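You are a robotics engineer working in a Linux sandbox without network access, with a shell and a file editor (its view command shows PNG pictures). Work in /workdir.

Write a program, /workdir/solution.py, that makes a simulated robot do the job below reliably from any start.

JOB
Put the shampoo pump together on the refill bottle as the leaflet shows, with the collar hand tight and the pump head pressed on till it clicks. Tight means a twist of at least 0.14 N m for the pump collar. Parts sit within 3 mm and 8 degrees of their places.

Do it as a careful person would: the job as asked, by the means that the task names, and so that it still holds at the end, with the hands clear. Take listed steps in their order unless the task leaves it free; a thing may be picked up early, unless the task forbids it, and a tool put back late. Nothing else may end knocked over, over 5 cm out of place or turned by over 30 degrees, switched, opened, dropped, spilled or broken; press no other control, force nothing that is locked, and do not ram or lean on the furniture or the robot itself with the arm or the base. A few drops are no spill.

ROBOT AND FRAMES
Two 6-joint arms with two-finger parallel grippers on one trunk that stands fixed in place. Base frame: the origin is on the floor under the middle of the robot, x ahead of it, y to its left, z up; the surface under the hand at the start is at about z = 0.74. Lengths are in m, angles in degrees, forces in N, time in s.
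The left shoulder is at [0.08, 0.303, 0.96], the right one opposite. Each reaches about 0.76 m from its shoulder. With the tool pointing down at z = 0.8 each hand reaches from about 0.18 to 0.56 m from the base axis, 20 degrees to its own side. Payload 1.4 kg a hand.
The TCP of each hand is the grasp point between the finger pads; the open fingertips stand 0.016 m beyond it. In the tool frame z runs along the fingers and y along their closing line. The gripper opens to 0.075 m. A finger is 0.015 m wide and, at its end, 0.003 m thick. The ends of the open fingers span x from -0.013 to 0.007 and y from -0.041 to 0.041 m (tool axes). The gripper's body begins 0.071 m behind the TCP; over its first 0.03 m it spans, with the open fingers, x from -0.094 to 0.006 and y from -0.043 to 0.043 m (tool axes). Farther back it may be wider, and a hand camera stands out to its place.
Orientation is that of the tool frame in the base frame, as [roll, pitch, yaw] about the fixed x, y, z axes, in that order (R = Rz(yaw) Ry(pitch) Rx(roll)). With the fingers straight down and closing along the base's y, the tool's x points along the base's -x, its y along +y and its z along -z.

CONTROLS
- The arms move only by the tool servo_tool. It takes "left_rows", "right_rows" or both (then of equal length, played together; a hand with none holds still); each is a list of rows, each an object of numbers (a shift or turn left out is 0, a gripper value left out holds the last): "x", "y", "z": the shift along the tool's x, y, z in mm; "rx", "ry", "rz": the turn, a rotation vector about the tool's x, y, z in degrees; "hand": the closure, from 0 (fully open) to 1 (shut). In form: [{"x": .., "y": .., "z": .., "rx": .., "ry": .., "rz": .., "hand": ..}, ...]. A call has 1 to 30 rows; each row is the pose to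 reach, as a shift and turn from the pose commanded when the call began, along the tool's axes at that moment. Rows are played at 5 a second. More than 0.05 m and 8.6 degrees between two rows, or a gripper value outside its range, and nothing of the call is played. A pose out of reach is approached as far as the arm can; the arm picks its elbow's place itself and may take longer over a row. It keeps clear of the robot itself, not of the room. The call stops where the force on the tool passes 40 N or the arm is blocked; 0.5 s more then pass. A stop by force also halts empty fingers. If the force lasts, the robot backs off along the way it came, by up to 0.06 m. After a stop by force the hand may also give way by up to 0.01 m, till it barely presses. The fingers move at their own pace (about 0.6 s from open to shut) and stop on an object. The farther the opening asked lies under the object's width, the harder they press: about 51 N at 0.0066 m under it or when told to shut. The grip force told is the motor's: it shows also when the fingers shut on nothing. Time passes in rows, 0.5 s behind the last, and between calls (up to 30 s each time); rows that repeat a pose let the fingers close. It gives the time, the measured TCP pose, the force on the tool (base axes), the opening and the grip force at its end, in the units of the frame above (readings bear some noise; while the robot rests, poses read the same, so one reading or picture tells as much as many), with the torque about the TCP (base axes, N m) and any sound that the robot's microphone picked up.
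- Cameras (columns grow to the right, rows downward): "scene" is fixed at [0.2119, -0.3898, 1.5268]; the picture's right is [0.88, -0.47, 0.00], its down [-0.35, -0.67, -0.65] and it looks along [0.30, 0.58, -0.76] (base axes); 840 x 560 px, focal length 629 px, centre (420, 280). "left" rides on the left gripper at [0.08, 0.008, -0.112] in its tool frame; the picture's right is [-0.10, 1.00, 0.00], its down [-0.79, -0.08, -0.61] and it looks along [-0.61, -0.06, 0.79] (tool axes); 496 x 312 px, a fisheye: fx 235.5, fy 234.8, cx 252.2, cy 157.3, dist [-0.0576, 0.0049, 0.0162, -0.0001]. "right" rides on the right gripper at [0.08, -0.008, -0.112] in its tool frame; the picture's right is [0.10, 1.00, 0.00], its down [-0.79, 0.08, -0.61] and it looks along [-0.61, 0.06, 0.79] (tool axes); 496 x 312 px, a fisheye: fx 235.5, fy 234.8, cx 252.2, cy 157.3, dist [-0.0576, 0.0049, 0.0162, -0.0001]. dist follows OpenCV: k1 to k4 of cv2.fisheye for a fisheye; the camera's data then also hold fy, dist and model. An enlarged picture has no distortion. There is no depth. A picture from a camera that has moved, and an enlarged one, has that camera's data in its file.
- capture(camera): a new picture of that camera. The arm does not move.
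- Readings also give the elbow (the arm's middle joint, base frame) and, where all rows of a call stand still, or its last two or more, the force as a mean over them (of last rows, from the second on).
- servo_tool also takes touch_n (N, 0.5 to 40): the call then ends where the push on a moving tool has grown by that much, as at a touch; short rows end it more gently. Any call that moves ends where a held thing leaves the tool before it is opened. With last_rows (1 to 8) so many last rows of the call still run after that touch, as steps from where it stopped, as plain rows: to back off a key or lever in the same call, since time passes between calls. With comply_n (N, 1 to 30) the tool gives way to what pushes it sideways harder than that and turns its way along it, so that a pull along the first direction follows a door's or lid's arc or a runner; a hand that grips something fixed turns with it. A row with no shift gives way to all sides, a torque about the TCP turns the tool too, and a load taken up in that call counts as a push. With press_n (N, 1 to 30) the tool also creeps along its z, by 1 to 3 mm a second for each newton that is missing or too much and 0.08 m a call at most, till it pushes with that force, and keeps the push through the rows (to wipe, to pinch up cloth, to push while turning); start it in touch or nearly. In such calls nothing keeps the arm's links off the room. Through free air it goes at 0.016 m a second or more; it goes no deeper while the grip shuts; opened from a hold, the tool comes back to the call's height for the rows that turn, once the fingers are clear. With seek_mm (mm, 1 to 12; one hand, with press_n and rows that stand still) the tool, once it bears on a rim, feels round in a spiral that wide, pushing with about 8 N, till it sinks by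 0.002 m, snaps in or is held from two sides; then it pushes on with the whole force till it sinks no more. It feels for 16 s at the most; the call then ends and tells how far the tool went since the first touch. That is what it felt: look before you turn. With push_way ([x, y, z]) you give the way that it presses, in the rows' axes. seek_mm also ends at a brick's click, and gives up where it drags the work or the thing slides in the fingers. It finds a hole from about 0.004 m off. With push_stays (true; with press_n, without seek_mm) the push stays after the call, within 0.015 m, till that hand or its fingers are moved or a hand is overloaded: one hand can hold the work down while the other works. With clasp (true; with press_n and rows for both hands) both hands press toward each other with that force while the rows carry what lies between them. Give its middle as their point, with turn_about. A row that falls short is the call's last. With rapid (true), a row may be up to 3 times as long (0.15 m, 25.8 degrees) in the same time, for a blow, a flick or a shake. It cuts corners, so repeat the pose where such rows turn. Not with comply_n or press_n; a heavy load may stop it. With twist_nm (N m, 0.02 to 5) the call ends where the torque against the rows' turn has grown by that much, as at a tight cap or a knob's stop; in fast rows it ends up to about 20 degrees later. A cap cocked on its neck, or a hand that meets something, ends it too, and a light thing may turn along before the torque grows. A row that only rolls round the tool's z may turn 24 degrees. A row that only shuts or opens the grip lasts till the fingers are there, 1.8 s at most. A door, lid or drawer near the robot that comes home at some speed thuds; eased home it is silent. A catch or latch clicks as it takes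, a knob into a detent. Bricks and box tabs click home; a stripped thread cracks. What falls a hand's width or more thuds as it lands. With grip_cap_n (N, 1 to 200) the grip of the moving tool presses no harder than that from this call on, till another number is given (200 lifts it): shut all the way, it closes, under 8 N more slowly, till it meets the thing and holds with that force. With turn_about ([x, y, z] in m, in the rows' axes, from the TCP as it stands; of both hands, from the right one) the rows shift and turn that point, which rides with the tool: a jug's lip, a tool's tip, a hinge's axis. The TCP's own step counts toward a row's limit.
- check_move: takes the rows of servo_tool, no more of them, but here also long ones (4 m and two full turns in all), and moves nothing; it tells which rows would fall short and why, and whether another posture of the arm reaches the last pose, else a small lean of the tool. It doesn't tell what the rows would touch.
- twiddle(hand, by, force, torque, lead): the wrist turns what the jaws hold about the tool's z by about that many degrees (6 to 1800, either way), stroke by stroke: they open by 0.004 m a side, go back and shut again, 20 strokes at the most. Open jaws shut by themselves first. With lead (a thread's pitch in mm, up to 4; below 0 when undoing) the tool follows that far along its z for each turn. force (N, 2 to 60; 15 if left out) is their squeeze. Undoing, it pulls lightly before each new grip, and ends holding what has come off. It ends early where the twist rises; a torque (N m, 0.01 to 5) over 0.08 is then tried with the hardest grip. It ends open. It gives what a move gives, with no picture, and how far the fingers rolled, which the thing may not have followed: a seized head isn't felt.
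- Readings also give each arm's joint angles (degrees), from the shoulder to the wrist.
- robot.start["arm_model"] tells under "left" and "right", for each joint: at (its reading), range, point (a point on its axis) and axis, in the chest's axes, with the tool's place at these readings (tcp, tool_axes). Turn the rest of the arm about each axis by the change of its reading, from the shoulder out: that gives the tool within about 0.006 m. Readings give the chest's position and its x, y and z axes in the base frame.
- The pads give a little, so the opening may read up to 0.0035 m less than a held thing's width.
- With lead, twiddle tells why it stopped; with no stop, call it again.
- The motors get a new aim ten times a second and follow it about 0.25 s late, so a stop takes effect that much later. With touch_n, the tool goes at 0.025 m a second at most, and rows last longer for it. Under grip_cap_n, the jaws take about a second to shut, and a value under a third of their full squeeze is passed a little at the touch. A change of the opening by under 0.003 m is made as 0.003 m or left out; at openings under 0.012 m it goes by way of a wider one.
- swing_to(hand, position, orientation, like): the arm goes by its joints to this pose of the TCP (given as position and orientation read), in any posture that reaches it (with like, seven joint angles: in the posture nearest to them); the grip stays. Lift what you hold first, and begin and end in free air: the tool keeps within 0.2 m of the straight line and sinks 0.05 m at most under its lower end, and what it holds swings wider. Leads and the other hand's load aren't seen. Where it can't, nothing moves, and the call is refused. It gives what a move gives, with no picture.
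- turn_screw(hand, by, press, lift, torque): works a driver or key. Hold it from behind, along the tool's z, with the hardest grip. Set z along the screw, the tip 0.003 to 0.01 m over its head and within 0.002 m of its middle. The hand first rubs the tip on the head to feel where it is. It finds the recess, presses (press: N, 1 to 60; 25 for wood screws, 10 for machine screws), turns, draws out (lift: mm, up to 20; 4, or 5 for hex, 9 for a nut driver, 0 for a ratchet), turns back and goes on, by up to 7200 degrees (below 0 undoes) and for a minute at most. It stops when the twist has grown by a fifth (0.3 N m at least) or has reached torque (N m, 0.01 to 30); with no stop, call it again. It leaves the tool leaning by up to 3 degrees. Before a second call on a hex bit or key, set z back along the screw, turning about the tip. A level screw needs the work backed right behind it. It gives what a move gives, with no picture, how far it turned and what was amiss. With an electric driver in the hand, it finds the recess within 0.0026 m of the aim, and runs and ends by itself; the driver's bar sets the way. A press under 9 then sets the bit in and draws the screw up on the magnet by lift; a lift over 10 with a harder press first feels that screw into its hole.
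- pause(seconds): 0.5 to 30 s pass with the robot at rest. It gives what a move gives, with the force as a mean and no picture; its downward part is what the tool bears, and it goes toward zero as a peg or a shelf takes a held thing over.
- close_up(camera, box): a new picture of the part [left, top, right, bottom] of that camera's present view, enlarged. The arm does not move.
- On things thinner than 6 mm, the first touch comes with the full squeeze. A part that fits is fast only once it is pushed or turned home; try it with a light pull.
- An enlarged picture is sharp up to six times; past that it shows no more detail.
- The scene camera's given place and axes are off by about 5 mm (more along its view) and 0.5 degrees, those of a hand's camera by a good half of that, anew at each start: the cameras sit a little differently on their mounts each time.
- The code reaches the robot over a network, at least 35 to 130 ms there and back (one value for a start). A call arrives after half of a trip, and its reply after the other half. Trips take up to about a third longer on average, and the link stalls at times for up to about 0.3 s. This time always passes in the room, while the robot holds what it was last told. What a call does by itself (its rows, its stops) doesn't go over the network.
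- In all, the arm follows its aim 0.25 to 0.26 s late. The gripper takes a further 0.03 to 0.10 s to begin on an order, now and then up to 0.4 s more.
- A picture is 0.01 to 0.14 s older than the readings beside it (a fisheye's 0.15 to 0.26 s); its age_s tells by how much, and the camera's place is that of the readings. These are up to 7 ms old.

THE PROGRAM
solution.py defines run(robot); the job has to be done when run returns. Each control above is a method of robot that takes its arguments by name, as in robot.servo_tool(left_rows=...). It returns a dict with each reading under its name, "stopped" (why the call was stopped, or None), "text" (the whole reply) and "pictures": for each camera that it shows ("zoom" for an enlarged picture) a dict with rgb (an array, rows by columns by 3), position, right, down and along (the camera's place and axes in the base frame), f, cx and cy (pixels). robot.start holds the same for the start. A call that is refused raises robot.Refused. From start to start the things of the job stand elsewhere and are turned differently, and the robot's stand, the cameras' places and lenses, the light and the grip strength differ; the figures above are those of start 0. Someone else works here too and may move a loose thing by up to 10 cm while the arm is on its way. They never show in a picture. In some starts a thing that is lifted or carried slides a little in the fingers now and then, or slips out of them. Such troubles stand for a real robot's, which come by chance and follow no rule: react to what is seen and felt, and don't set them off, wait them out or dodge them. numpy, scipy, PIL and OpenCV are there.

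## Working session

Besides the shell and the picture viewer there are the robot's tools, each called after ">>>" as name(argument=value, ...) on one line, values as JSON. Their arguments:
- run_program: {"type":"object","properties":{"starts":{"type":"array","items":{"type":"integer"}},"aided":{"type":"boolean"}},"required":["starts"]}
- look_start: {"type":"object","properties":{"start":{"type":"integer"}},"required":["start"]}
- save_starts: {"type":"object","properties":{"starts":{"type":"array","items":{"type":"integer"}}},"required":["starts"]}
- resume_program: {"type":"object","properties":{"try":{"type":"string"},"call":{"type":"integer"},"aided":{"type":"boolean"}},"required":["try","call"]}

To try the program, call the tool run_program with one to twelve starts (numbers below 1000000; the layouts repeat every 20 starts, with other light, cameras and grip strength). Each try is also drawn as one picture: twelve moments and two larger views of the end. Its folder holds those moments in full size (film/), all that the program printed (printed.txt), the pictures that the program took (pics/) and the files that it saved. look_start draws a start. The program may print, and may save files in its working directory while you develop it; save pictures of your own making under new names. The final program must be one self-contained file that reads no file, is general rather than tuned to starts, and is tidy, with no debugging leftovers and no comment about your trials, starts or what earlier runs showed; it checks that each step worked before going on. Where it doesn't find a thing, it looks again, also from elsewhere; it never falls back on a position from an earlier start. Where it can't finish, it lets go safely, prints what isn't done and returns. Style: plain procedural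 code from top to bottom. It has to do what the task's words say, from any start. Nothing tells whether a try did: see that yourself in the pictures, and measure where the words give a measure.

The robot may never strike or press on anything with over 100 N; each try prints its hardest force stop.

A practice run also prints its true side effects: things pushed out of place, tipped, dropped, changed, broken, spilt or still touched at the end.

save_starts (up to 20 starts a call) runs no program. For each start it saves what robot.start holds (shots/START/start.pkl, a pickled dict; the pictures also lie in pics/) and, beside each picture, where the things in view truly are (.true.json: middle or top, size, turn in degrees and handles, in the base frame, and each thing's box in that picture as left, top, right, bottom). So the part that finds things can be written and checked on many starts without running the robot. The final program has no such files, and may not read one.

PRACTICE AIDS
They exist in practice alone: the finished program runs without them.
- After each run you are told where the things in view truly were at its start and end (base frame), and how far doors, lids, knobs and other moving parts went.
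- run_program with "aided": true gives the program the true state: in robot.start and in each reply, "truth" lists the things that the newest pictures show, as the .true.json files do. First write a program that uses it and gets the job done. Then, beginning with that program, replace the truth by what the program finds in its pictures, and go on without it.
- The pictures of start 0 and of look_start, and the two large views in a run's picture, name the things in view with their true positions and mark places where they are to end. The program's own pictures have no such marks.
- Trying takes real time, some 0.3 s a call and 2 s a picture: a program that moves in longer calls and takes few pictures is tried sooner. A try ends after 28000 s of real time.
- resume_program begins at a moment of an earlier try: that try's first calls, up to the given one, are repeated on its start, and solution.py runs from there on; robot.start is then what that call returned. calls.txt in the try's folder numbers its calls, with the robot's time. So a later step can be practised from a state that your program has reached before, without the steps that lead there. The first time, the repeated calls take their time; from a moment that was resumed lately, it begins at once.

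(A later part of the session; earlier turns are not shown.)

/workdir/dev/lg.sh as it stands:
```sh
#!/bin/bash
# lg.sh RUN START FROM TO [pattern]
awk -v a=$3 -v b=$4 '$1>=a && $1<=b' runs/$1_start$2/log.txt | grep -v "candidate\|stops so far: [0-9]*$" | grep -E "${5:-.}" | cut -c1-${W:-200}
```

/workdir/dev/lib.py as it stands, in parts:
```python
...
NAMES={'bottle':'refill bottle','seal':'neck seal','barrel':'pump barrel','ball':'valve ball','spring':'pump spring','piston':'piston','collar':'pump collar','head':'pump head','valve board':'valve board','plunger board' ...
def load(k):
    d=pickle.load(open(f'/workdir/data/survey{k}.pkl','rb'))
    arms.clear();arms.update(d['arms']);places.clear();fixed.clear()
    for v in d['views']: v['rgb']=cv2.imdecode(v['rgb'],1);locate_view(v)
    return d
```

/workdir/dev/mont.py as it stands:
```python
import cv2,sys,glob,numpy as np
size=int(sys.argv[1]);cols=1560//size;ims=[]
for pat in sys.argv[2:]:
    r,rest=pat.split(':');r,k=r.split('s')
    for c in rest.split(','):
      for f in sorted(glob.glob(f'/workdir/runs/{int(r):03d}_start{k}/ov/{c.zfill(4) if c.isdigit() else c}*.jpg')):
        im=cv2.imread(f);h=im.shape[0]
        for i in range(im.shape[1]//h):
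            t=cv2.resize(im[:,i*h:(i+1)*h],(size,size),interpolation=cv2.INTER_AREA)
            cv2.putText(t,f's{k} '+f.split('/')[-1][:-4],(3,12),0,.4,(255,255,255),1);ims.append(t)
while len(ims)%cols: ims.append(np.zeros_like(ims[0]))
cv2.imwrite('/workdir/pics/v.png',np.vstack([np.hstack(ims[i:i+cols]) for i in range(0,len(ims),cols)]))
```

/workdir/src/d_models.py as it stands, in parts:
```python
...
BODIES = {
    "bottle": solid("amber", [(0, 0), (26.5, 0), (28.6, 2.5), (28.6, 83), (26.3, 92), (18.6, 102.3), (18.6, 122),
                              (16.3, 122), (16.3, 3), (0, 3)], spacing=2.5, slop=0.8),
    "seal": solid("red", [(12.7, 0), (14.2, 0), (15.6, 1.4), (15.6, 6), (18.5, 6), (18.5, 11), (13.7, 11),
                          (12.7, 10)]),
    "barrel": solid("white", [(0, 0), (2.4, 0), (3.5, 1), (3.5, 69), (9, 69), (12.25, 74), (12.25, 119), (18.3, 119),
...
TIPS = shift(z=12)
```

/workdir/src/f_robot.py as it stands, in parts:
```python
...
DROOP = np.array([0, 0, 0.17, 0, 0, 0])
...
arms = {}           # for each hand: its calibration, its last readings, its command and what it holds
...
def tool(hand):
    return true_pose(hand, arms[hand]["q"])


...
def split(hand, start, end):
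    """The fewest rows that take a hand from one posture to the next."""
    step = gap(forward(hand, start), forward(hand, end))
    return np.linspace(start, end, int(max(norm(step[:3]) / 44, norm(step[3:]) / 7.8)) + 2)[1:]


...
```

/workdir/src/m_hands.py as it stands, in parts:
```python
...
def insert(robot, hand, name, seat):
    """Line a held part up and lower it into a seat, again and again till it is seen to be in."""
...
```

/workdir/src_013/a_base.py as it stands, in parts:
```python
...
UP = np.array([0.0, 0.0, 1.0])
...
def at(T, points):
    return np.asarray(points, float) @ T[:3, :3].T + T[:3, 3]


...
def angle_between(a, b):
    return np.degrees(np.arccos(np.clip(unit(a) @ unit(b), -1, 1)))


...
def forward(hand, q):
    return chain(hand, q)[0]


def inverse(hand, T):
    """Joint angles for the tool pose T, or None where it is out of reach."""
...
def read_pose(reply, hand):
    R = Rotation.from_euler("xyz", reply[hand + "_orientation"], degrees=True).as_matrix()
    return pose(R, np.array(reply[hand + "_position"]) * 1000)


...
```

```bash
cd /workdir; W=210 dev/lg.sh 015 31 184 275 | grep -v "TRUTH bottle"; python3 dev/mont.py 312 "015s31:018,019,020,021,022"
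```

```text
185 310s grasp spring 15.44 [left, <[ 3.1  3.1 32.1] z[-0.24 -0.24 -0.94] y45>, 17.80, 33.80]
188 318s refit spring 0.82 [ 0.23 -2.04 -0.73  2.04 -1.99  0.07]
190 320s refit spring 0.75 [ 0.23  0.62 -0.4   0.54 -0.45  0.02]
191 322s at grasp [-0.89  0.88 -1.29  0.19 -0.04 -0.08]
192 324s gripped 17.10 12.50
195 334s watch True 10 [  3.25  30.02 100.33  51.17  19.87 -36.23] -0.99
197 334s compare spring {bottle: 0.82, spring: 0.60} [ 0.03  2.14 -1.68 -0.11 -0.18  0.  ] [-0.6   0.06  1.33  2.55  2.83  0.88] cam [-0.79  2.26 -1.61]
197 334s   miss [  0.92   3.38 -11.28] 3.77
203 347s compare spring {bottle: 0.85, spring: 0.59} [ 0.65  1.94  1.3  -0.05 -0.04  0.  ] [-1.06  1.71 -4.05  3.76 -0.76 -0.03] cam [-0.46  2.16 -0.14]
203 347s   miss [ 2.07 -0.04  6.48] 3.87
207 356s compare spring {bottle: 0.85, spring: 0.62} [ 0.17 -1.29 -0.8  -0.   -0.06 -0.  ] [ 0.79  0.54  4.99 -0.24 -0.03  0.16] cam [-0.26  2.18 -0.95]
207 356s   miss [-0.65 -1.84 -3.93] 0.23
214 366s compare spring {bottle: 0.83, spring: 0.51} [-0.12  0.17  0.68 -0.02 -0.05  0.  ] [-0.01  0.06  0.8   0.21 -0.43 -0.13] cam [-0.29  1.65 -0.35]
214 366s   miss [-0.11  0.45 -0.46] 0.40
217 377s compare spring {bottle: 0.72, spring: 0.58} [ 4.04 -4.45  0.01  0.2   0.23 -0.  ] [-3.99 -0.04 -0.79 -0.2   9.25 -0.04] cam [-1.14  1.12 -1.18]
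217 377s   lowered to 129.50 <[  0.7   2.1 138.1] z[-0.09 -0.1   0.99] y-15> off 2.16 [1.10, -0.10, 6.60]
217 377s    TRUTH spring [388.  -6. 894.] tilt 7 yaw -111.00 z [137. 170.] age 0 
220 385s compare spring {bottle: 0.81, spring: 0.42} [-1.97  3.96  0.59  0.   -0.01  0.  ] [ 3.72  0.37 -1.27  0.08 -9.2   0.2 ] cam [-0.35  1.65  0.17]
220 385s   miss [-2.94  3.2   3.46] 1.69
223 396s compare spring {bottle: 0.79, spring: 0.54} [-0.88 -0.15 -0.97  0.04 -0.02 -0.  ] [ 0.1   0.29  1.86  0.13 -1.   -0.08] cam [-1.15  2.   -0.78]
223 396s   miss [-0.88 -0.22 -3.08] 1.18
226 405s compare spring {bottle: 0.77, spring: 0.56} [ 2.94 -1.62  0.29  0.19  0.17 -0.  ] [-1.14  0.42 -1.79  1.02  1.68 -1.  ] cam [-0.64  1.19 -0.75]
226 405s   lowered to 129.50 <[ -0.6   1.9 137.4] z[-0.01 -0.    1.  ] y-16> off 2.01 [0.60, -1.20, 5.50]
226 405s    TRUTH spring [387.  -7. 894.] tilt 7 yaw -113.00 z [138. 170.] age 0 
229 415s compare spring {bottle: 0.84, spring: 0.60} [-2.44  3.07  0.78  0.07 -0.03  0.  ] [-0.31 -0.55  2.71 -0.61  1.52  0.84] cam [-0.07  1.56  0.34]
229 415s   miss [-1.55  4.49 -1.39] 2.63
232 417s compare spring {bottle: 0.86, spring: 0.48} [-1.3  -1.33 -0.14  0.04 -0.03 -0.  ] [-0.25 -0.35 -2.52 -0.04  0.4   0.07] cam [-1.32  0.96  0.02]
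232 417s   miss [-1.52 -1.34  3.28] 0.52
239 433s compare spring {bottle: 0.85, spring: 0.54} [ 0.8   0.86 -0.02  0.01 -0.    0.  ] [ 0.27 -0.33  2.18 -0.96  0.5   0.81] cam [-0.55  1.88  0.87]
239 433s   miss [ 0.8   0.97 -1.1 ] 1.07
242 444s compare spring {bottle: 0.64, spring: 0.61} [ 3.46 -5.88 -0.17  0.18  0.2  -0.  ] [ 0.16 -0.55 -1.94 -0.97 -2.17  0.76] cam [-1.68  0.68 -1.23]
242 444s   lowered to 129.50 <[ -2.    0.2 136.7] z[0.07 0.01 1.  ] y-14> off 2.01 [1.00, -0.40, 4.70]
242 444s    TRUTH spring [390.  -7. 894.] tilt 6 yaw -114.00 z [137. 170.] age 0 
245 446s compare spring {bottle: 0.84, spring: 0.46} [-4.53  6.49 -0.15 -0.06 -0.15  0.  ] [ 0.27 -0.26  1.32 -0.44  0.4   0.38] cam [-0.61  1.08 -0.3 ]
245 446s   miss [-6.56  7.17 -0.46] 3.74
248 454s compare spring {bottle: 0.84, spring: 0.61} [ 1.03  1.09 -0.27 -0.03 -0.01  0.  ] [-0.86 -0.06  0.45 -0.56  2.18  0.49] cam [ 0.17  1.73 -0.57]
248 454s   miss [1.9  1.18 0.05] 2.24
253 460s compare spring {bottle: 0.85, spring: 0.48} [-0.64 -0.53  0.35 -0.02 -0.05 -0.  ] [ 0.3  -0.12 -2.02  0.19 -0.23 -0.13] cam [-0.47  1.02 -0.24]
253 460s   miss [-0.83 -0.71  3.22] 0.32
256 470s compare spring {bottle: 0.49, spring: 0.69} [ 6.26 -8.65  0.65  0.22  0.17 -0.  ] [ 0.94  0.14  0.07  0.   -0.86 -0.05] cam [-1.19  0.26 -0.47]
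256 470s   lowered to 126.50 <[ -3.    0.2 136.1] z[ 0.06 -0.    1.  ] y-14> off 3.01 [1.50, -1.20, 6.00]
256 470s    TRUTH spring [392.  -9. 894.] tilt 6 yaw -114.00 z [138. 170.] age 0 
259 478s compare spring {bottle: 0.83, spring: 0.40} [-6.84  7.93 -0.86 -0.1  -0.18  0.  ] [ 0.2   0.42 -0.19  1.01 -1.88 -0.66] cam [-0.65  0.25 -0.29]
259 478s   miss [-8.53  8.31  1.71] 4.47
262 487s compare spring {bottle: 0.83, spring: 0.59} [ 0.91  1.27 -0.53 -0.03 -0.01  0.  ] [-0.64  0.15  2.09 -0.14  2.09  0.15] cam [ 0.21  1.14 -0.82]
262 487s   miss [ 1.74  1.6  -1.9 ] 2.04
268 495s compare spring {bottle: 0.84, spring: 0.43} [-0.07  0.27  0.88 -0.01 -0.03  0.  ] [-0.19 -0.47 -1.9  -0.71 -0.    0.6 ] cam [ 0.08  1.3  -0.01]
268 495s   miss [-0.46  1.09  3.31] 0.69
271 506s compare spring {bottle: 0.50, spring: 0.66} [ 8.41 -7.67  0.93  0.18  0.25  0.  ] [ 0.6  -0.12  0.02 -0.26 -1.01  0.17] cam [-0.71 -1.52 -1.92]
271 506s   lowered to 126.50 <[ -3.1  -1.2 136.2] z[0.07 0.01 1.  ] y-13> off 3.27 [1.10, -1.00, 6.20]
271 506s    TRUTH spring [396.  -6. 894.] tilt 6 yaw -115.00 z [138. 171.] age 0 
272 512s PROBLEM the spring does not go inTraceback (most recent call last):
  File "/workdir/dev/mont.py", line 12, in <module>
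    cv2.imwrite('/workdir/pics/v.png',np.vstack([np.hstack(ims[i:i+cols]) for i in range(0,len(ims),cols)]))
                                      ~~~~~~~~~^^^^^^^^^^^^^^^^^^^^^^^^^^^^^^^^^^^^^^^^^^^^^^^^^^^^^^^^^^^^
    return _nx.concatenate(arrs, 0, dtype=dtype, casting=casting)
           ~~~~~~~~~~~~~~~^^^^^^^^^^^^^^^^^^^^^^^^^^^^^^^^^^^^^^^
ValueError: need at least one array to concatenate
```

View /workdir/pics/v.png

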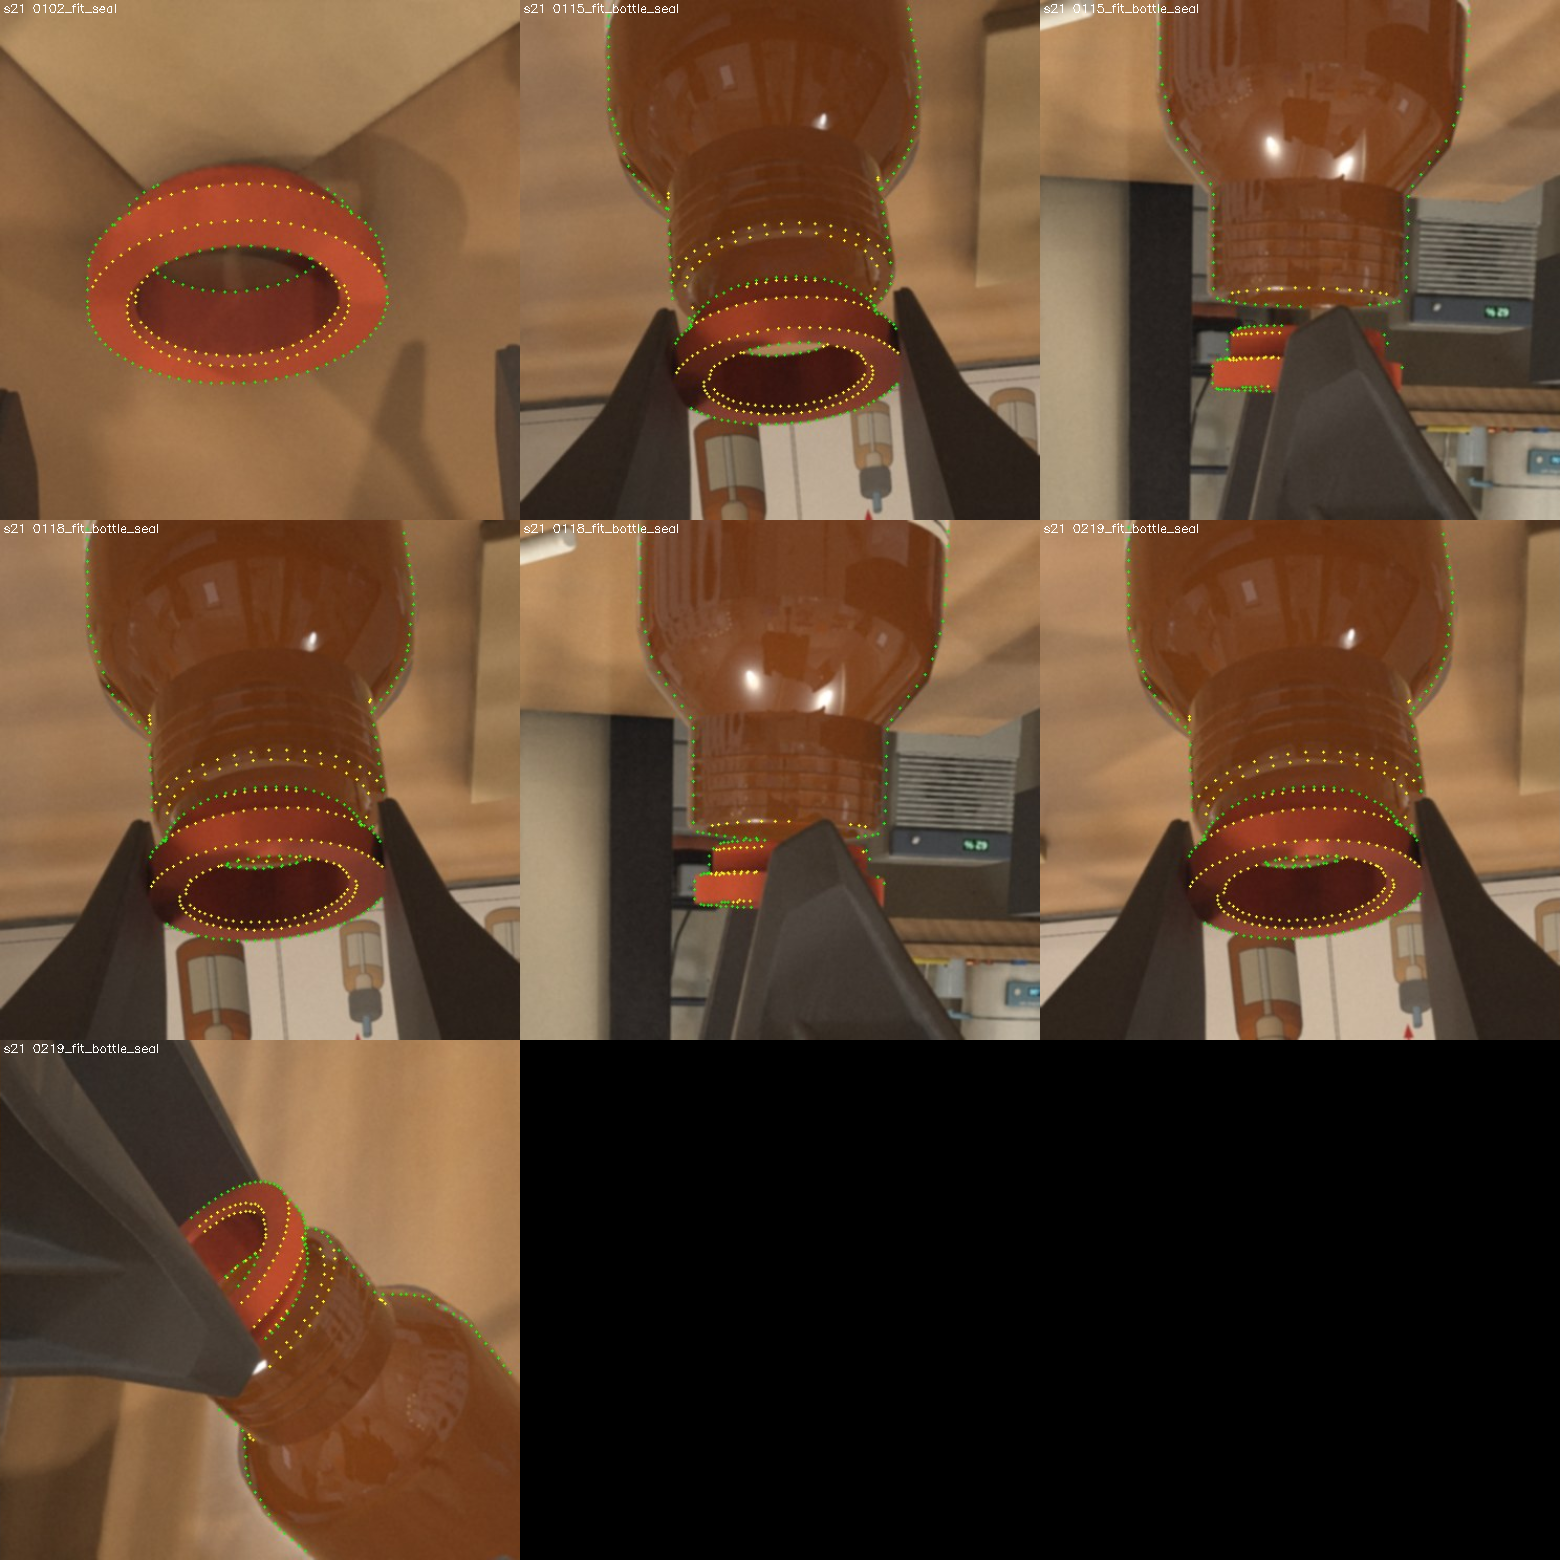

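```bash
cd /workdir; python3 dev/mont.py 390 "015s31:0197,0203,0207,0214,0217,0239,0253,0256" && echo ok
```

```text
ok
```

View /workdir/pics/v.png

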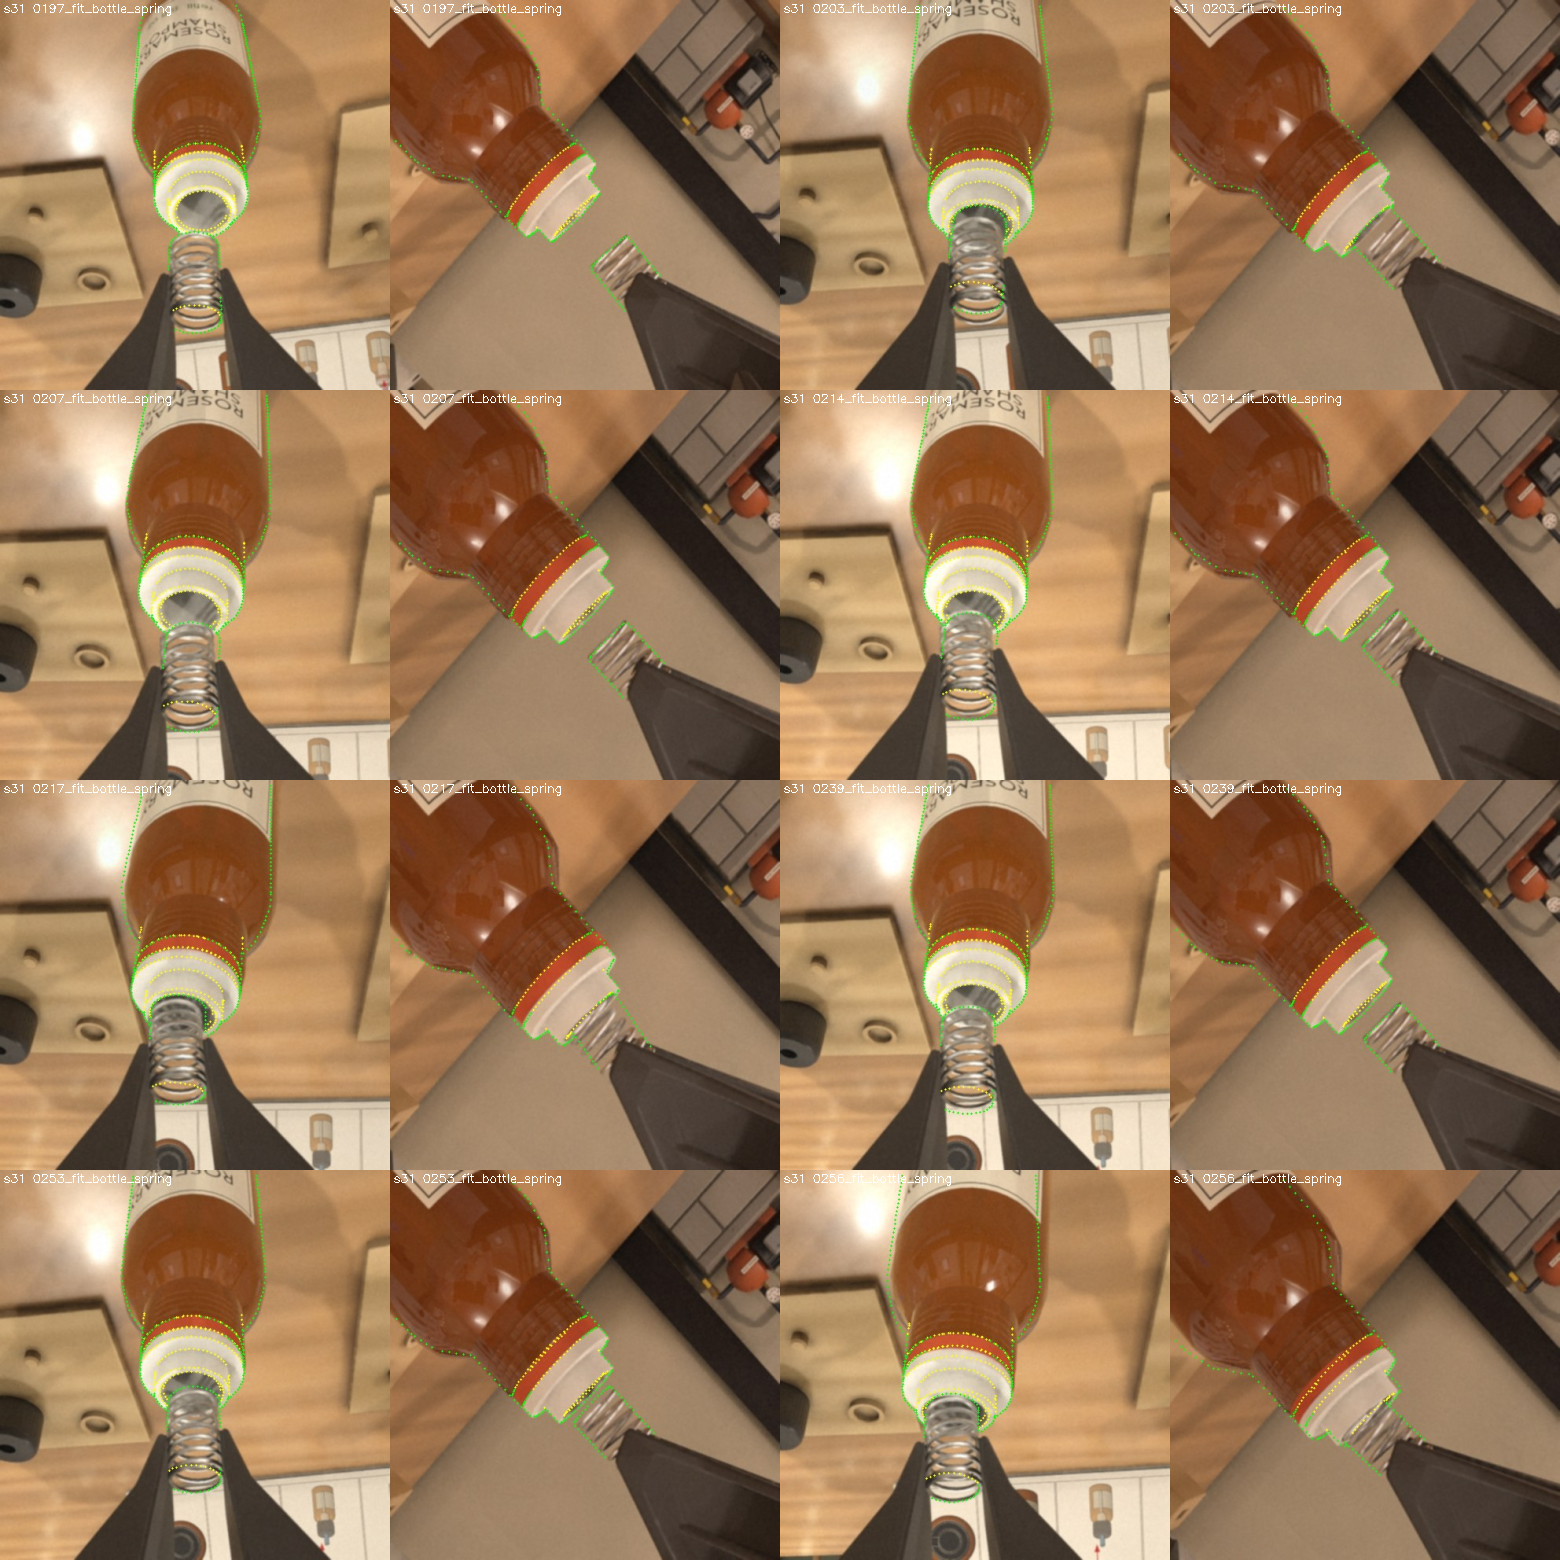

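```bash
cd /workdir; cat > dev/u2.py <<'E'
import sys,pickle,glob,re
sys.path.insert(0,'/workdir/dev')
from lib import *
name=sys.argv[1]
for k in sys.argv[2:]:
    fs=sorted(glob.glob(f'/workdir/runs/015_start{k}/ov/*fit_bottle*_{name}.pkl'))[:16]
    for f in fs:
        d=pickle.load(open(f,'rb'));P,S,C=d['result'];t=d['truth']
        if not any(name in a['holds'] for a in d['arms'].values()): continue
        h=[h for h,a in d['arms'].items() if name in a['holds']][0];arms.update(d['arms'])
        B=P['bottle'];T=P[name];m=at(B,[0,0,139]);foot=T[:3,3];mid=at(T,BODIES[name]['middle'])
        tb=np.array(t['pump barrel']['centre'])*1e3;ts=np.array(t[NAMES[name]]['centre'])*1e3
        print(k,f.split('/')[-1][:4],h[0],'sup %.2f'%S[name],'foot-mouth',(foot-m).round(1),'mid',(mid-m)[:2].round(1),'true',(ts-tb)[:2].round(0),'z %.0f'%(ts[2]-740-15),'tilt %.1f'%angle_between(T[:3,2],UP),T[:2,2].round(2),'true',t[NAMES[name]]['tilt'],'bottle',t['refill bottle']['tilt'],'y',tool(h)[:2,1].round(1), 'lean %.0f'%angle_between(tool(h)[:3,2],-UP))
E
python3 dev/u2.py spring 31 22 25 36 29 20 33
```

```text
31 0197 l sup 0.60 foot-mouth [-0.9 -3.4 18.3] mid [-0.1 -4. ] true [ 0. -3.] z 157 tilt 3.8 [ 0.05 -0.04] true 3 bottle 0 y [0.1 1. ] lean 20
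31 0203 l sup 0.59 foot-mouth [-2.1  0.   0.5] mid [-2.2 -1. ] true [-2. -1.] z 144 tilt 3.9 [-0.01 -0.07] true 2 bottle 0 y [0.1 1. ] lean 23
31 0207 l sup 0.62 foot-mouth [ 0.7  1.8 10.9] mid [0.7 1.9] true [1. 2.] z 149 tilt 0.2 [0. 0.] true 6 bottle 0 y [0.1 1. ] lean 23
31 0214 l sup 0.51 foot-mouth [ 0.1 -0.5  7.5] mid [ 0.  -0.5] true [ 0. -1.] z 145 tilt 0.4 [-0.01 -0.  ] true 5 bottle 0 y [0.1 1. ] lean 23
31 0217 l sup 0.58 foot-mouth [-1.8 -1.2 -0.9] mid [ 0.2 -0.8] true [ 2. -3.] z 139 tilt 8.0 [0.14 0.03] true 7 bottle 3 y [0.1 1. ] lean 25
31 0220 l sup 0.42 foot-mouth [ 2.9 -3.2  3.5] mid [ 2.7 -2.8] true [ 2. -4.] z 144 tilt 1.7 [-0.02  0.02] true 7 bottle 0 y [0.1 1. ] lean 24
31 0223 l sup 0.54 foot-mouth [ 0.9  0.2 10.1] mid [0.6 0.2] true [0. 0.] z 148 tilt 1.2 [-0.02 -0.  ] true 6 bottle 0 y [0.1 1. ] lean 23
31 0226 l sup 0.56 foot-mouth [-0.7 -1.9 -1.6] mid [-0.5 -1.9] true [ 1. -4.] z 139 tilt 0.9 [ 0.01 -0.  ] true 7 bottle 2 y [0.1 1. ] lean 23
31 0229 l sup 0.60 foot-mouth [ 1.6 -4.5  8.4] mid [ 2.2 -4.4] true [ 2. -5.] z 146 tilt 2.6 [0.05 0.  ] true 7 bottle 0 y [0.1 1. ] lean 23
31 0232 l sup 0.48 foot-mouth [1.5 1.4 3.7] mid [1.7 1.4] true [1. 1.] z 144 tilt 0.5 [0.01 0.  ] true 6 bottle 0 y [0.1 1. ] lean 25
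31 0239 l sup 0.54 foot-mouth [-0.8 -1.   8.1] mid [-0.6 -0.7] true [-1. -1.] z 146 tilt 1.1 [0.01 0.01] true 6 bottle 0 y [0.1 1. ] lean 25
31 0242 l sup 0.61 foot-mouth [ 1.5 -1.2 -2.3] mid [ 0.5 -0.7] true [ 2. -3.] z 139 tilt 4.3 [-0.06  0.04] true 6 bottle 3 y [0.1 1. ] lean 28
31 0245 l sup 0.46 foot-mouth [ 6.6 -7.2  7.5] mid [ 5.8 -6.6] true [ 6. -7.] z 146 tilt 3.7 [-0.05  0.04] true 6 bottle 0 y [0.1 1. ] lean 27
31 0248 l sup 0.61 foot-mouth [-1.9 -1.2  7. ] mid [-1.4 -1. ] true [-2. -1.] z 145 tilt 2.2 [0.04 0.01] true 4 bottle 0 y [0.1 1. ] lean 24
31 0253 l sup 0.48 foot-mouth [0.8 0.7 3.8] mid [0.8 0.6] true [0. 1.] z 144 tilt 0.3 [-0.   -0.01] true 3 bottle 0 y [0.1 1. ] lean 25
31 0256 l sup 0.69 foot-mouth [ 2.3 -1.8 -2.9] mid [ 1.5 -1.2] true [ 4. -4.] z 139 tilt 3.7 [-0.05  0.04] true 6 bottle 5 y [0.1 1. ] lean 28
22 0224 l sup 0.48 foot-mouth [-2.5 -1.5 16.8] mid [-2.1 -1.5] true [-3. -3.] z 156 tilt 1.5 [0.03 0.  ] true 3 bottle 0 y [-0.1  1. ] lean 10
22 0228 l sup 0.50 foot-mouth [0.1 2.9 5.9] mid [0.3 2.3] true [0. 0.] z 145 tilt 2.3 [ 0.01 -0.04] true 1 bottle 0 y [-0.1  1. ] lean 12
22 0234 l sup 0.54 foot-mouth [-1.1 -1.3  7.6] mid [-1.1 -1.2] true [-2. -3.] z 146 tilt 0.6 [0.   0.01] true 2 bottle 0 y [-0.1  1. ] lean 12
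22 0241 l sup 0.56 foot-mouth [ 0.2 -0.9  6.3] mid [ 0.3 -0.7] true [ 0. -2.] z 145 tilt 0.8 [0.   0.01] true 1 bottle 0 y [-0.1  1. ] lean 12
22 0244 l sup 0.60 foot-mouth [-1.9 -0.4 -0.9] mid [-0.3 -0.2] true [ 1. -2.] z 139 tilt 6.4 [0.11 0.01] true 2 bottle 0 y [-0.1  1. ] lean 13
22 0247 l sup 0.53 foot-mouth [ 0.2 -0.6  6.7] mid [ 0.5 -0.2] true [ 0. -1.] z 145 tilt 1.9 [0.02 0.03] true 1 bottle 0 y [-0.1  1. ] lean 13
22 0250 l sup 0.63 foot-mouth [ 0.5  0.4 -6. ] mid [1.4 0.3] true [2. 0.] z 134 tilt 3.5 [ 0.06 -0.  ] true 5 bottle 0 y [-0.1  1. ] lean 14
22 0253 l sup 0.57 foot-mouth [ 0.8 -1.2  8.3] mid [ 2.  -1.2] true [ 1. -2.] z 147 tilt 4.5 [ 0.08 -0.  ] true 5 bottle 0 y [-0.1  1. ] lean 14
22 0257 l sup 0.50 foot-mouth [-0.1 -1.3  5.8] mid [-0.1 -1.3] true [-1. -2.] z 145 tilt 0.2 [ 0. -0.] true 1 bottle 0 y [-0.1  1. ] lean 19
22 0264 l sup 0.48 foot-mouth [ 0.5 -1.4  7.8] mid [ 0.2 -1.3] true [-1. -2.] z 146 tilt 1.1 [-0.02  0.01] true 1 bottle 0 y [-0.1  1. ] lean 19
22 0271 l sup 0.64 foot-mouth [-1.5  0.9  6.8] mid [-1.3  0.4] true [-2. -1.] z 145 tilt 2.4 [ 0.02 -0.04] true 2 bottle 0 y [-0.1  1. ] lean 18
22 0278 l sup 0.57 foot-mouth [ 0.4 -0.1  7.1] mid [ 0.1 -0.1] true [-1. -1.] z 146 tilt 0.9 [-0.02  0.  ] true 2 bottle 0 y [-0.1  1. ] lean 19
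22 0281 l sup 0.60 foot-mouth [-0.2 -1.3 -1.4] mid [-0.2 -1.2] true [ 0. -3.] z 139 tilt 0.6 [-0.    0.01] true 3 bottle 1 y [-0.1  1. ] lean 18
22 0284 l sup 0.61 foot-mouth [ 1.1 -2.1  8.8] mid [ 1.  -1.9] true [ 1. -2.] z 147 tilt 0.9 [-0.01  0.01] true 3 bottle 0 y [-0.1  1. ] lean 18
22 0291 l sup 0.56 foot-mouth [0.5 0.6 6.8] mid [0.6 0.5] true [1. 0.] z 145 tilt 0.3 [ 0. -0.] true 2 bottle 0 y [-0.1  1. ] lean 18
22 0294 l sup 0.67 foot-mouth [ 0.8  0.2 -9.8] mid [0.8 0.2] true [1. 0.] z 130 tilt 0.2 [-0. -0.] true 2 bottle 0 y [-0.1  1. ] lean 18
25 0201 l sup 0.69 foot-mouth [-0.7 -3.5 15.1] mid [-0.6 -3.5] true [ 0. -3.] z 154 tilt 0.3 [ 0. -0.] true 1 bottle 0 y [-0.1  1. ] lean 20
25 0204 l sup 0.61 foot-mouth [-1.5 -1.6  5.8] mid [-1.4 -1.8] true [-1. -2.] z 144 tilt 0.7 [ 0.   -0.01] true 1 bottle 0 y [-0.  1.] lean 20
25 0207 l sup 0.53 foot-mouth [-0.6 -1.1  4.9] mid [-0.5 -0.9] true [0. 0.] z 143 tilt 0.7 [0.   0.01] true 0 bottle 0 y [-0.  1.] lean 20
25 0210 l sup 0.63 foot-mouth [ 2.1  2.3 -0.6] mid [1.8 1. ] true [3. 0.] z 139 tilt 5.3 [-0.02 -0.09] true 1 bottle 1 y [-0.  1.] lean 21
25 0213 l sup 0.53 foot-mouth [ 2.5  2.4 10. ] mid [2.1 1.2] true [2. 0.] z 148 tilt 4.9 [-0.03 -0.08] true 1 bottle 0 y [-0.  1.] lean 21
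25 0219 l sup 0.58 foot-mouth [-1.1 -1.2  6.2] mid [-1.  -1.2] true [-2. -2.] z 144 tilt 0.4 [0.01 0.  ] true 4 bottle 0 y [-0.  1.] lean 20
25 0224 l sup 0.56 foot-mouth [-0.4 -0.4  5.2] mid [-0.3 -0.4] true [-1. -1.] z 143 tilt 0.2 [0. 0.] true 4 bottle 0 y [-0.  1.] lean 20
25 0227 l sup 0.59 foot-mouth [  0.9   0.9 -11.7] mid [0.5 0.8] true [0. 1.] z 127 tilt 1.5 [-0.03 -0.01] true 3 bottle 0 y [-0.  1.] lean 20
36 0191 l sup 0.58 foot-mouth [-4.6 -5.2 15.1] mid [-4.1 -5.1] true [-4. -6.] z 154 tilt 2.0 [0.03 0.01] true 3 bottle 0 y [-0.1  1. ] lean 20
36 0196 l sup 0.57 foot-mouth [ 0.3 -0.   6.1] mid [0.5 0.1] true [1. 0.] z 146 tilt 1.0 [0.01 0.01] true 2 bottle 0 y [-0.1  1. ] lean 22
36 0199 l sup 0.58 foot-mouth [ 2.5  1.5 -1.7] mid [2.6 1.5] true [5. 1.] z 139 tilt 0.2 [ 0. -0.] true 2 bottle 2 y [-0.1  1. ] lean 25
36 0202 l sup 0.58 foot-mouth [7.9 0.1 5.8] mid [8.1 0. ] true [ 9. -1.] z 147 tilt 0.9 [ 0.01 -0.  ] true 2 bottle 0 y [-0.1  1. ] lean 24
36 0208 l sup 0.56 foot-mouth [ 0.9 -0.7  8.3] mid [ 0.  -0.7] true [ 0. -1.] z 147 tilt 3.4 [-0.06  0.  ] true 2 bottle 0 y [-0.1  1. ] lean 25
36 0215 l sup 0.63 foot-mouth [-1.5 -1.5  6.8] mid [-1.3 -1.5] true [-1. -2.] z 146 tilt 0.8 [0.01 0.  ] true 2 bottle 0 y [-0.1  1. ] lean 22
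36 0219 l sup 0.68 foot-mouth [0.4 0.3 5.5] mid [-0.4  0.6] true [0. 0.] z 144 tilt 3.8 [-0.06  0.03] true 2 bottle 0 y [-0.1  1. ] lean 23
36 0224 l sup 0.58 foot-mouth [-0.6 -0.8  6.5] mid [-0.2 -1. ] true [ 0. -1.] z 145 tilt 1.4 [ 0.02 -0.01] true 6 bottle 0 y [-0.1  1. ] lean 19
36 0227 l sup 0.54 foot-mouth [  1.6   0.4 -14. ] mid [1.5 0.3] true [1. 0.] z 125 tilt 0.2 [-0. -0.] true 5 bottle 0 y [-0.1  1. ] lean 21
29 0200 l sup 0.58 foot-mouth [-0.2 -2.5 13.7] mid [-0.5 -2.2] true [-1. -3.] z 153 tilt 1.7 [-0.02  0.02] true 1 bottle 0 y [0.1 1. ] lean 20
29 0203 l sup 0.64 foot-mouth [-1.6 -1.6  8.5] mid [-1.7 -1.6] true [-2. -3.] z 147 tilt 0.6 [-0.01  0.  ] true 2 bottle 0 y [0.1 1. ] lean 18
29 0206 l sup 0.54 foot-mouth [-0.6  0.6  7. ] mid [-0.4  0.5] true [-1. -1.] z 146 tilt 0.8 [ 0.01 -0.01] true 3 bottle 0 y [0.1 1. ] lean 18
29 0209 l sup 0.59 foot-mouth [  1.    0.1 -12.2] mid [1.1 0. ] true [ 1. -1.] z 128 tilt 0.3 [ 0.01 -0.  ] true 2 bottle 0 y [0.1 1. ] lean 19
20 0192 l sup 0.69 foot-mouth [ 3.5 -1.1 17.3] mid [ 4.1 -1. ] true [ 4. -1.] z 156 tilt 2.3 [0.04 0.01] true 2 bottle 0 y [-0.1  1. ] lean 30
20 0195 l sup 0.62 foot-mouth [-0.3 -0.3  5.1] mid [-0.1 -0.1] true [-1.  0.] z 144 tilt 0.8 [0.01 0.01] true 0 bottle 0 y [-0.1  1. ] lean 32
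20 0198 l sup 0.46 foot-mouth [ -0.2  -0.7 -15.9] mid [-0.6 -0.7] true [ 0. -1.] z 123 tilt 1.2 [-0.02  0.  ] true 1 bottle 0 y [-0.1  1. ] lean 33
33 0198 l sup 0.71 foot-mouth [-4.9 -1.5 17.2] mid [-5.  -1.2] true [-6. -2.] z 156 tilt 1.1 [-0.01  0.02] true 0 bottle 0 y [-0.1  1. ] lean 20
33 0202 l sup 0.62 foot-mouth [-0.6 -0.1  6.1] mid [-0.4 -0.1] true [-1.  0.] z 145 tilt 0.5 [0.01 0.  ] true 1 bottle 0 y [-0.1  1. ] lean 20
33 0205 l sup 0.55 foot-mouth [  1.1   0.8 -11.5] mid [0.6 0.6] true [1. 1.] z 128 tilt 1.8 [-0.03 -0.01] true 1 bottle 0 y [-0.1  1. ] lean 20
```

```bash
cd /workdir; cat > dev/u3.py <<'E'
import sys,pickle,glob,re
sys.path.insert(0,'/workdir/dev')
from lib import *
k,h,lo,hi=sys.argv[1],sys.argv[2],int(sys.argv[3]),int(sys.argv[4])
D=pickle.load(open(f'/workdir/runs/015_start{k}/dyn.pkl','rb'))
pq=pc=None
for n,name,cmd,r in D:
    if name in('close_up',): continue
    q=inverse(h,read_pose(r,h));c=cmd[h]
    if lo<=n<=hi and pq is not None and (abs(c-pc).max()>0 or abs(q-pq).max()>0.03):
        e=forward(h,q)@TIPS;g=forward(h,c+DROOP)@TIPS
        print(n,name[:5],'dq',(q-pq).round(2),'lag',(c+DROOP-q).round(2),'F',r[h+'_force'])
    pq,pc=q,c
E
python3 dev/u3.py 22 left 224 295; python3 dev/u3.py 36 left 190 228
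```

```text
225 servo dq [ 0.25 -1.    4.09 -3.97  1.23 -0.02] lag [ 0.17 -0.74  0.37 -0.36  0.35 -0.39] F [4.0, -2.7, 0.2]
226 servo dq [-0.08  0.07 -0.1   0.12 -0.06  0.13] lag [-0.02 -0.14 -0.02 -0.04 -0.01 -0.12] F [2.9, -1.3, 0.4]
229 servo dq [-0.2  -1.83  3.26 -3.15 -1.06 -0.02] lag [-0.3  -0.89  0.45 -0.47 -0.56 -0.44] F [2.2, -2.5, -0.8]
230 servo dq [ 0.03  0.05  0.01  0.07 -0.01 -0.05] lag [-0.06 -0.28 -0.06 -0.09 -0.12  0.02] F [0.2, -0.3, -0.2]
231 servo dq [ 0.01 -0.2   0.19 -0.14 -0.14 -0.01] lag [-0.11 -0.22 -0.29 -0.   -0.05  0.03] F [-1.7, 0.8, -1.0]
232 servo dq [-0.01 -0.13 -0.24  0.09  0.01 -0.05] lag [-0.13 -0.13 -0.17 -0.06 -0.05  0.09] F [-0.5, 0.2, -0.2]
235 servo dq [-0.01  0.11 -0.2   0.34  0.51 -0.38] lag [ 0.    0.87 -0.71  0.47  0.44 -0.1 ] F [-3.1, 2.3, -0.7]
236 servo dq [ 0.1   0.47 -0.12 -0.02  0.03  0.33] lag [-0.07 -0.26 -0.09  0.04 -0.01 -0.03] F [2.5, -1.3, 0.6]
237 servo dq [ 0.03 -0.   -0.04 -0.02  0.08  0.02] lag [-0.14 -0.38 -0.09  0.08 -0.09 -0.07] F [1.4, -0.9, -0.3]
238 servo dq [-0.13  0.01 -0.02  0.07 -0.08 -0.02] lag [-0.07 -0.52 -0.1   0.04 -0.06 -0.08] F [-1.3, 1.7, -1.9]
239 servo dq [ 0.12 -0.31  0.09 -0.19  0.03  0.07] lag [-0.17 -0.34 -0.19  0.23 -0.09 -0.17] F [-0.4, 1.3, -0.9]
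242 servo dq [ 0.29  0.25  1.34 -1.71  0.58  0.07] lag [ 0.14  1.03  1.71 -1.47  0.52  0.38] F [3.2, -2.1, 7.3]
245 servo dq [-0.   -0.03 -1.58  1.93  0.01  0.24] lag [ 0.18 -0.09 -0.51  0.25  0.41  0.17] F [-0.6, 1.4, -1.2]
248 servo dq [ 0.71  0.    2.84 -2.92  2.09  0.32] lag [ 0.28  1.22  0.41 -0.44  0.29  0.49] F [-0.3, -0.2, 2.0]
251 servo dq [ 0.14  0.05 -3.08  3.17  0.11  0.35] lag [ 0.14 -0.95  0.03  0.08  0.2   0.05] F [-0.4, 0.9, -1.9]
254 servo dq [ 1.38 -3.96  6.98 -6.15  2.98  0.73] lag [ 0.23 -0.9   0.81 -0.57  0.7   0.39] F [3.9, -3.0, 0.7]
255 servo dq [-0.06 -0.01  0.02  0.01  0.15  0.05] lag [ 0.02 -0.23  0.29 -0.13  0.13 -0.05] F [0.9, -1.1, 0.5]
258 servo dq [-0.22 -0.38  0.67 -0.51  0.2  -0.16] lag [-0.12 -0.68  0.24 -0.11  0.35 -0.34] F [3.6, -4.2, 0.5]
259 servo dq [ 0.2   0.14 -0.14  0.42  0.08  0.28] lag [-0.04 -0.16 -0.12 -0.08 -0.15 -0.22] F [-0.4, -0.2, -0.9]
260 servo dq [ 0.07 -0.12  0.1  -0.1  -0.23 -0.15] lag [-0.14 -0.12 -0.29 -0.02  0.   -0.18] F [0.8, -1.3, -0.5]
261 servo dq [-0.07  0.06 -0.11 -0.11 -0.   -0.1 ] lag [-0.13 -0.19 -0.29  0.1   0.05 -0.12] F [0.1, -0.2, -1.2]
262 servo dq [-0.04  0.   -0.26 -0.02  0.03  0.  ] lag [-0.12 -0.24 -0.09  0.19  0.06 -0.1 ] F [3.1, -1.9, 0.4]
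265 servo dq [-0.24  0.69 -1.37  1.61 -0.66 -0.05] lag [-0.37  0.77 -0.3   0.17 -0.36 -0.57] F [-3.1, 2.0, -1.2]
266 servo dq [ 0.09  0.02  0.04 -0.21  0.01 -0.04] lag [-0.18  0.09  0.16 -0.07  0.05 -0.12] F [-0.3, -0.7, -0.2]
267 servo dq [-0.1   0.24  0.03 -0.14  0.12 -0.07] lag [-0.18 -0.11  0.21  0.03 -0.03 -0.12] F [0.8, -1.2, 0.9]
268 servo dq [-0.01  0.05  0.18  0.03 -0.03 -0.05] lag [-0.21 -0.24  0.1   0.03 -0.03 -0.09] F [-0.4, -0.3, -0.8]
269 servo dq [-0.07 -0.12 -0.13  0.23 -0.01 -0.07] lag [-0.18 -0.22  0.2  -0.19 -0.04 -0.03] F [1.4, -2.6, 0.3]
272 servo dq [-0.38 -2.06  3.45 -3.52 -1.07 -0.33] lag [-0.35 -0.63  0.38 -0.45 -0.32 -0.33] F [3.6, -4.1, -0.3]
273 servo dq [ 0.05 -0.03  0.02 -0.03  0.1   0.14] lag [-0.13  0.05 -0.15  0.03 -0.01 -0.07] F [0.5, -1.1, -0.5]
274 servo dq [-0.03  0.05 -0.15  0.11  0.01  0.07] lag [-0.17  0.03 -0.07 -0.07 -0.02 -0.17] F [0.1, -1.3, -0.1]
275 servo dq [ 0.03  0.09 -0.09 -0.06  0.08  0.01] lag [-0.24 -0.06  0.02 -0.05 -0.11 -0.26] F [-2.7, 2.1, -0.5]
276 servo dq [-0.16 -0.11  0.13 -0.06 -0.17 -0.16] lag [-0.15  0.01 -0.06  0.    0.01 -0.18] F [1.7, -2.5, 0.4]
279 servo dq [-0.23  0.63  0.72 -1.54 -0.7  -0.05] lag [-0.28  1.29  1.42 -1.06 -0.31 -0.45] F [1.1, -1.6, 6.7]
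282 servo dq [-0.02 -0.1  -1.97  2.27 -0.08  0.03] lag [-0.23 -0.8  -0.07 -0.04 -0.22 -0.41] F [-1.4, 1.4, -1.3]
285 servo dq [ 0.23  0.26 -0.47  0.68  0.42 -0.17] lag [-0.03  0.78 -0.29  0.44  0.35 -0.26] F [-2.4, 2.6, -0.6]
286 servo dq [-0.08  0.26 -0.03 -0.14 -0.05  0.13] lag [-0.1  -0.14  0.24  0.13 -0.01  0.  ] F [0.6, -1.9, -0.2]
287 servo dq [-0.1  -0.08  0.53  0.13 -0.03  0.11] lag [-0.05 -0.13 -0.18  0.07  0.01 -0.11] F [-3.3, 3.0, -1.0]
288 servo dq [-0.01 -0.03 -0.05  0.07 -0.   -0.01] lag [-0.03 -0.14 -0.28 -0.    0.02 -0.15] F [-1.6, 1.8, -0.5]
289 servo dq [ 0.03  0.02 -0.21 -0.16  0.09 -0.05] lag [-0.05 -0.17 -0.19  0.12 -0.07 -0.16] F [0.6, -1.0, -0.1]
292 servo dq [ 0.23  0.12  3.4  -3.87  0.22  0.25] lag [ 0.1   0.69  0.55 -0.48  0.25  0.2 ] F [0.9, -0.1, 0.8]
295 servo dq [-0.01 -0.04  0.3  -0.26 -0.   -0.01] lag [ 0.11  0.73  0.26 -0.22  0.25  0.22] F [-0.1, 0.2, 0.3]
192 servo dq [-0.15 -0.87  3.92 -4.01  1.69 -0.69] lag [-0.21 -0.8   0.24 -0.19  0.44 -0.26] F [4.9, -4.4, 0.7]
193 servo dq [ 0.04 -0.09  0.04  0.2   0.01  0.08] lag [ 0.02 -0.05 -0.3   0.06  0.02  0.06] F [-2.5, 1.9, -0.1]
194 servo dq [ 0.02  0.05 -0.63  0.28 -0.13 -0.06] lag [ 0.02 -0.13  0.18 -0.19  0.15  0.15] F [2.2, -1.8, 0.3]
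197 servo dq [ 0.54 -0.4   2.91 -4.26  2.34  0.2 ] lag [ 0.21  1.51  1.98 -1.2  -0.89  0.43] F [1.4, -1.4, 7.9]
200 servo dq [ 0.02 -0.19 -1.83  2.24 -0.21  0.1 ] lag [ 0.14 -0.72 -0.26  0.07 -0.21  0.27] F [-3.1, 2.7, -2.2]
203 servo dq [ 0.84 -1.52  2.48 -1.17  0.76  1.1 ] lag [ 0.44 -1.13  0.89 -0.61  0.41  0.17] F [3.2, -3.9, 0.8]
204 servo dq [ 0.05  0.02  0.1   0.08 -0.13 -0.25] lag [ 0.12 -0.49  0.29 -0.23  0.12  0.02] F [0.7, -0.7, 0.1]
205 servo dq [ 0.12 -0.07  0.31 -0.49  0.19  0.01] lag [ 0.06 -0.66  0.12  0.15 -0.01  0.02] F [1.8, -1.7, 0.0]
206 servo dq [ 0.06 -0.46  0.23  0.04  0.14  0.26] lag [ 0.   -0.42 -0.12  0.24 -0.19 -0.24] F [1.7, -0.4, 0.3]
209 servo dq [-1.05  2.03 -3.42  3.56 -2.56 -0.68] lag [-0.33  0.99 -0.96  0.75 -0.43 -0.18] F [-3.5, 2.1, -1.6]
210 servo dq [ 0.06  0.42 -0.44  0.47  0.16  0.46] lag [-0.12 -0.09 -0.02 -0.17 -0.18 -0.24] F [0.7, -0.1, 0.0]
211 servo dq [-0.04 -0.13  0.1  -0.4  -0.27 -0.34] lag [-0.14 -0.01 -0.12  0.15  0.01 -0.02] F [1.9, -1.5, 0.6]
212 servo dq [-0.05  0.2  -0.23  0.38 -0.1   0.06] lag [-0.12 -0.19  0.04 -0.11  0.15 -0.03] F [-1.4, 1.2, -1.3]
213 servo dq [ 0.03 -0.02  0.02 -0.06  0.22  0.  ] lag [-0.16 -0.25  0.08 -0.12  0.03 -0.01] F [0.5, -1.3, -0.1]
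216 servo dq [ 0.19  0.02 -0.02 -0.26  0.69 -0.4 ] lag [ 0.14 -1.06  1.18 -0.85  0.45 -0.14] F [2.3, -3.1, 1.1]
217 servo dq [-0.1  -0.12  0.54 -0.25  0.02  0.14] lag [-0.03 -0.29  0.14 -0.15  0.01  0.12] F [-1.1, 1.6, -0.3]
220 servo dq [-0.5   3.9  -6.98  6.66 -1.49 -0.47] lag [-0.36  0.62 -0.31  0.14 -0.43 -0.22] F [-4.3, 3.5, -1.1]
221 servo dq [-0.01  0.03 -0.13 -0.37 -0.15  0.07] lag [-0.09 -0.07  0.32  0.06  0.14  0.11] F [1.7, -1.2, 0.4]
222 servo dq [0.01 0.12 0.16 0.12 0.23 0.19] lag [-0.13 -0.22  0.32 -0.02 -0.02 -0.02] F [-0.2, -0.4, 0.1]
225 servo dq [ 0.19 -0.66  5.88 -6.37  0.61 -0.04] lag [ 0.18  0.33  1.03 -0.81  0.3   0.08] F [1.3, -0.7, 4.9]
228 servo dq [ 0.12 -0.07 -0.15 -0.02  0.75  0.03] lag [ 0.06  0.4   1.18 -0.8  -0.45  0.05] F [0.0, -0.8, 5.2]
```

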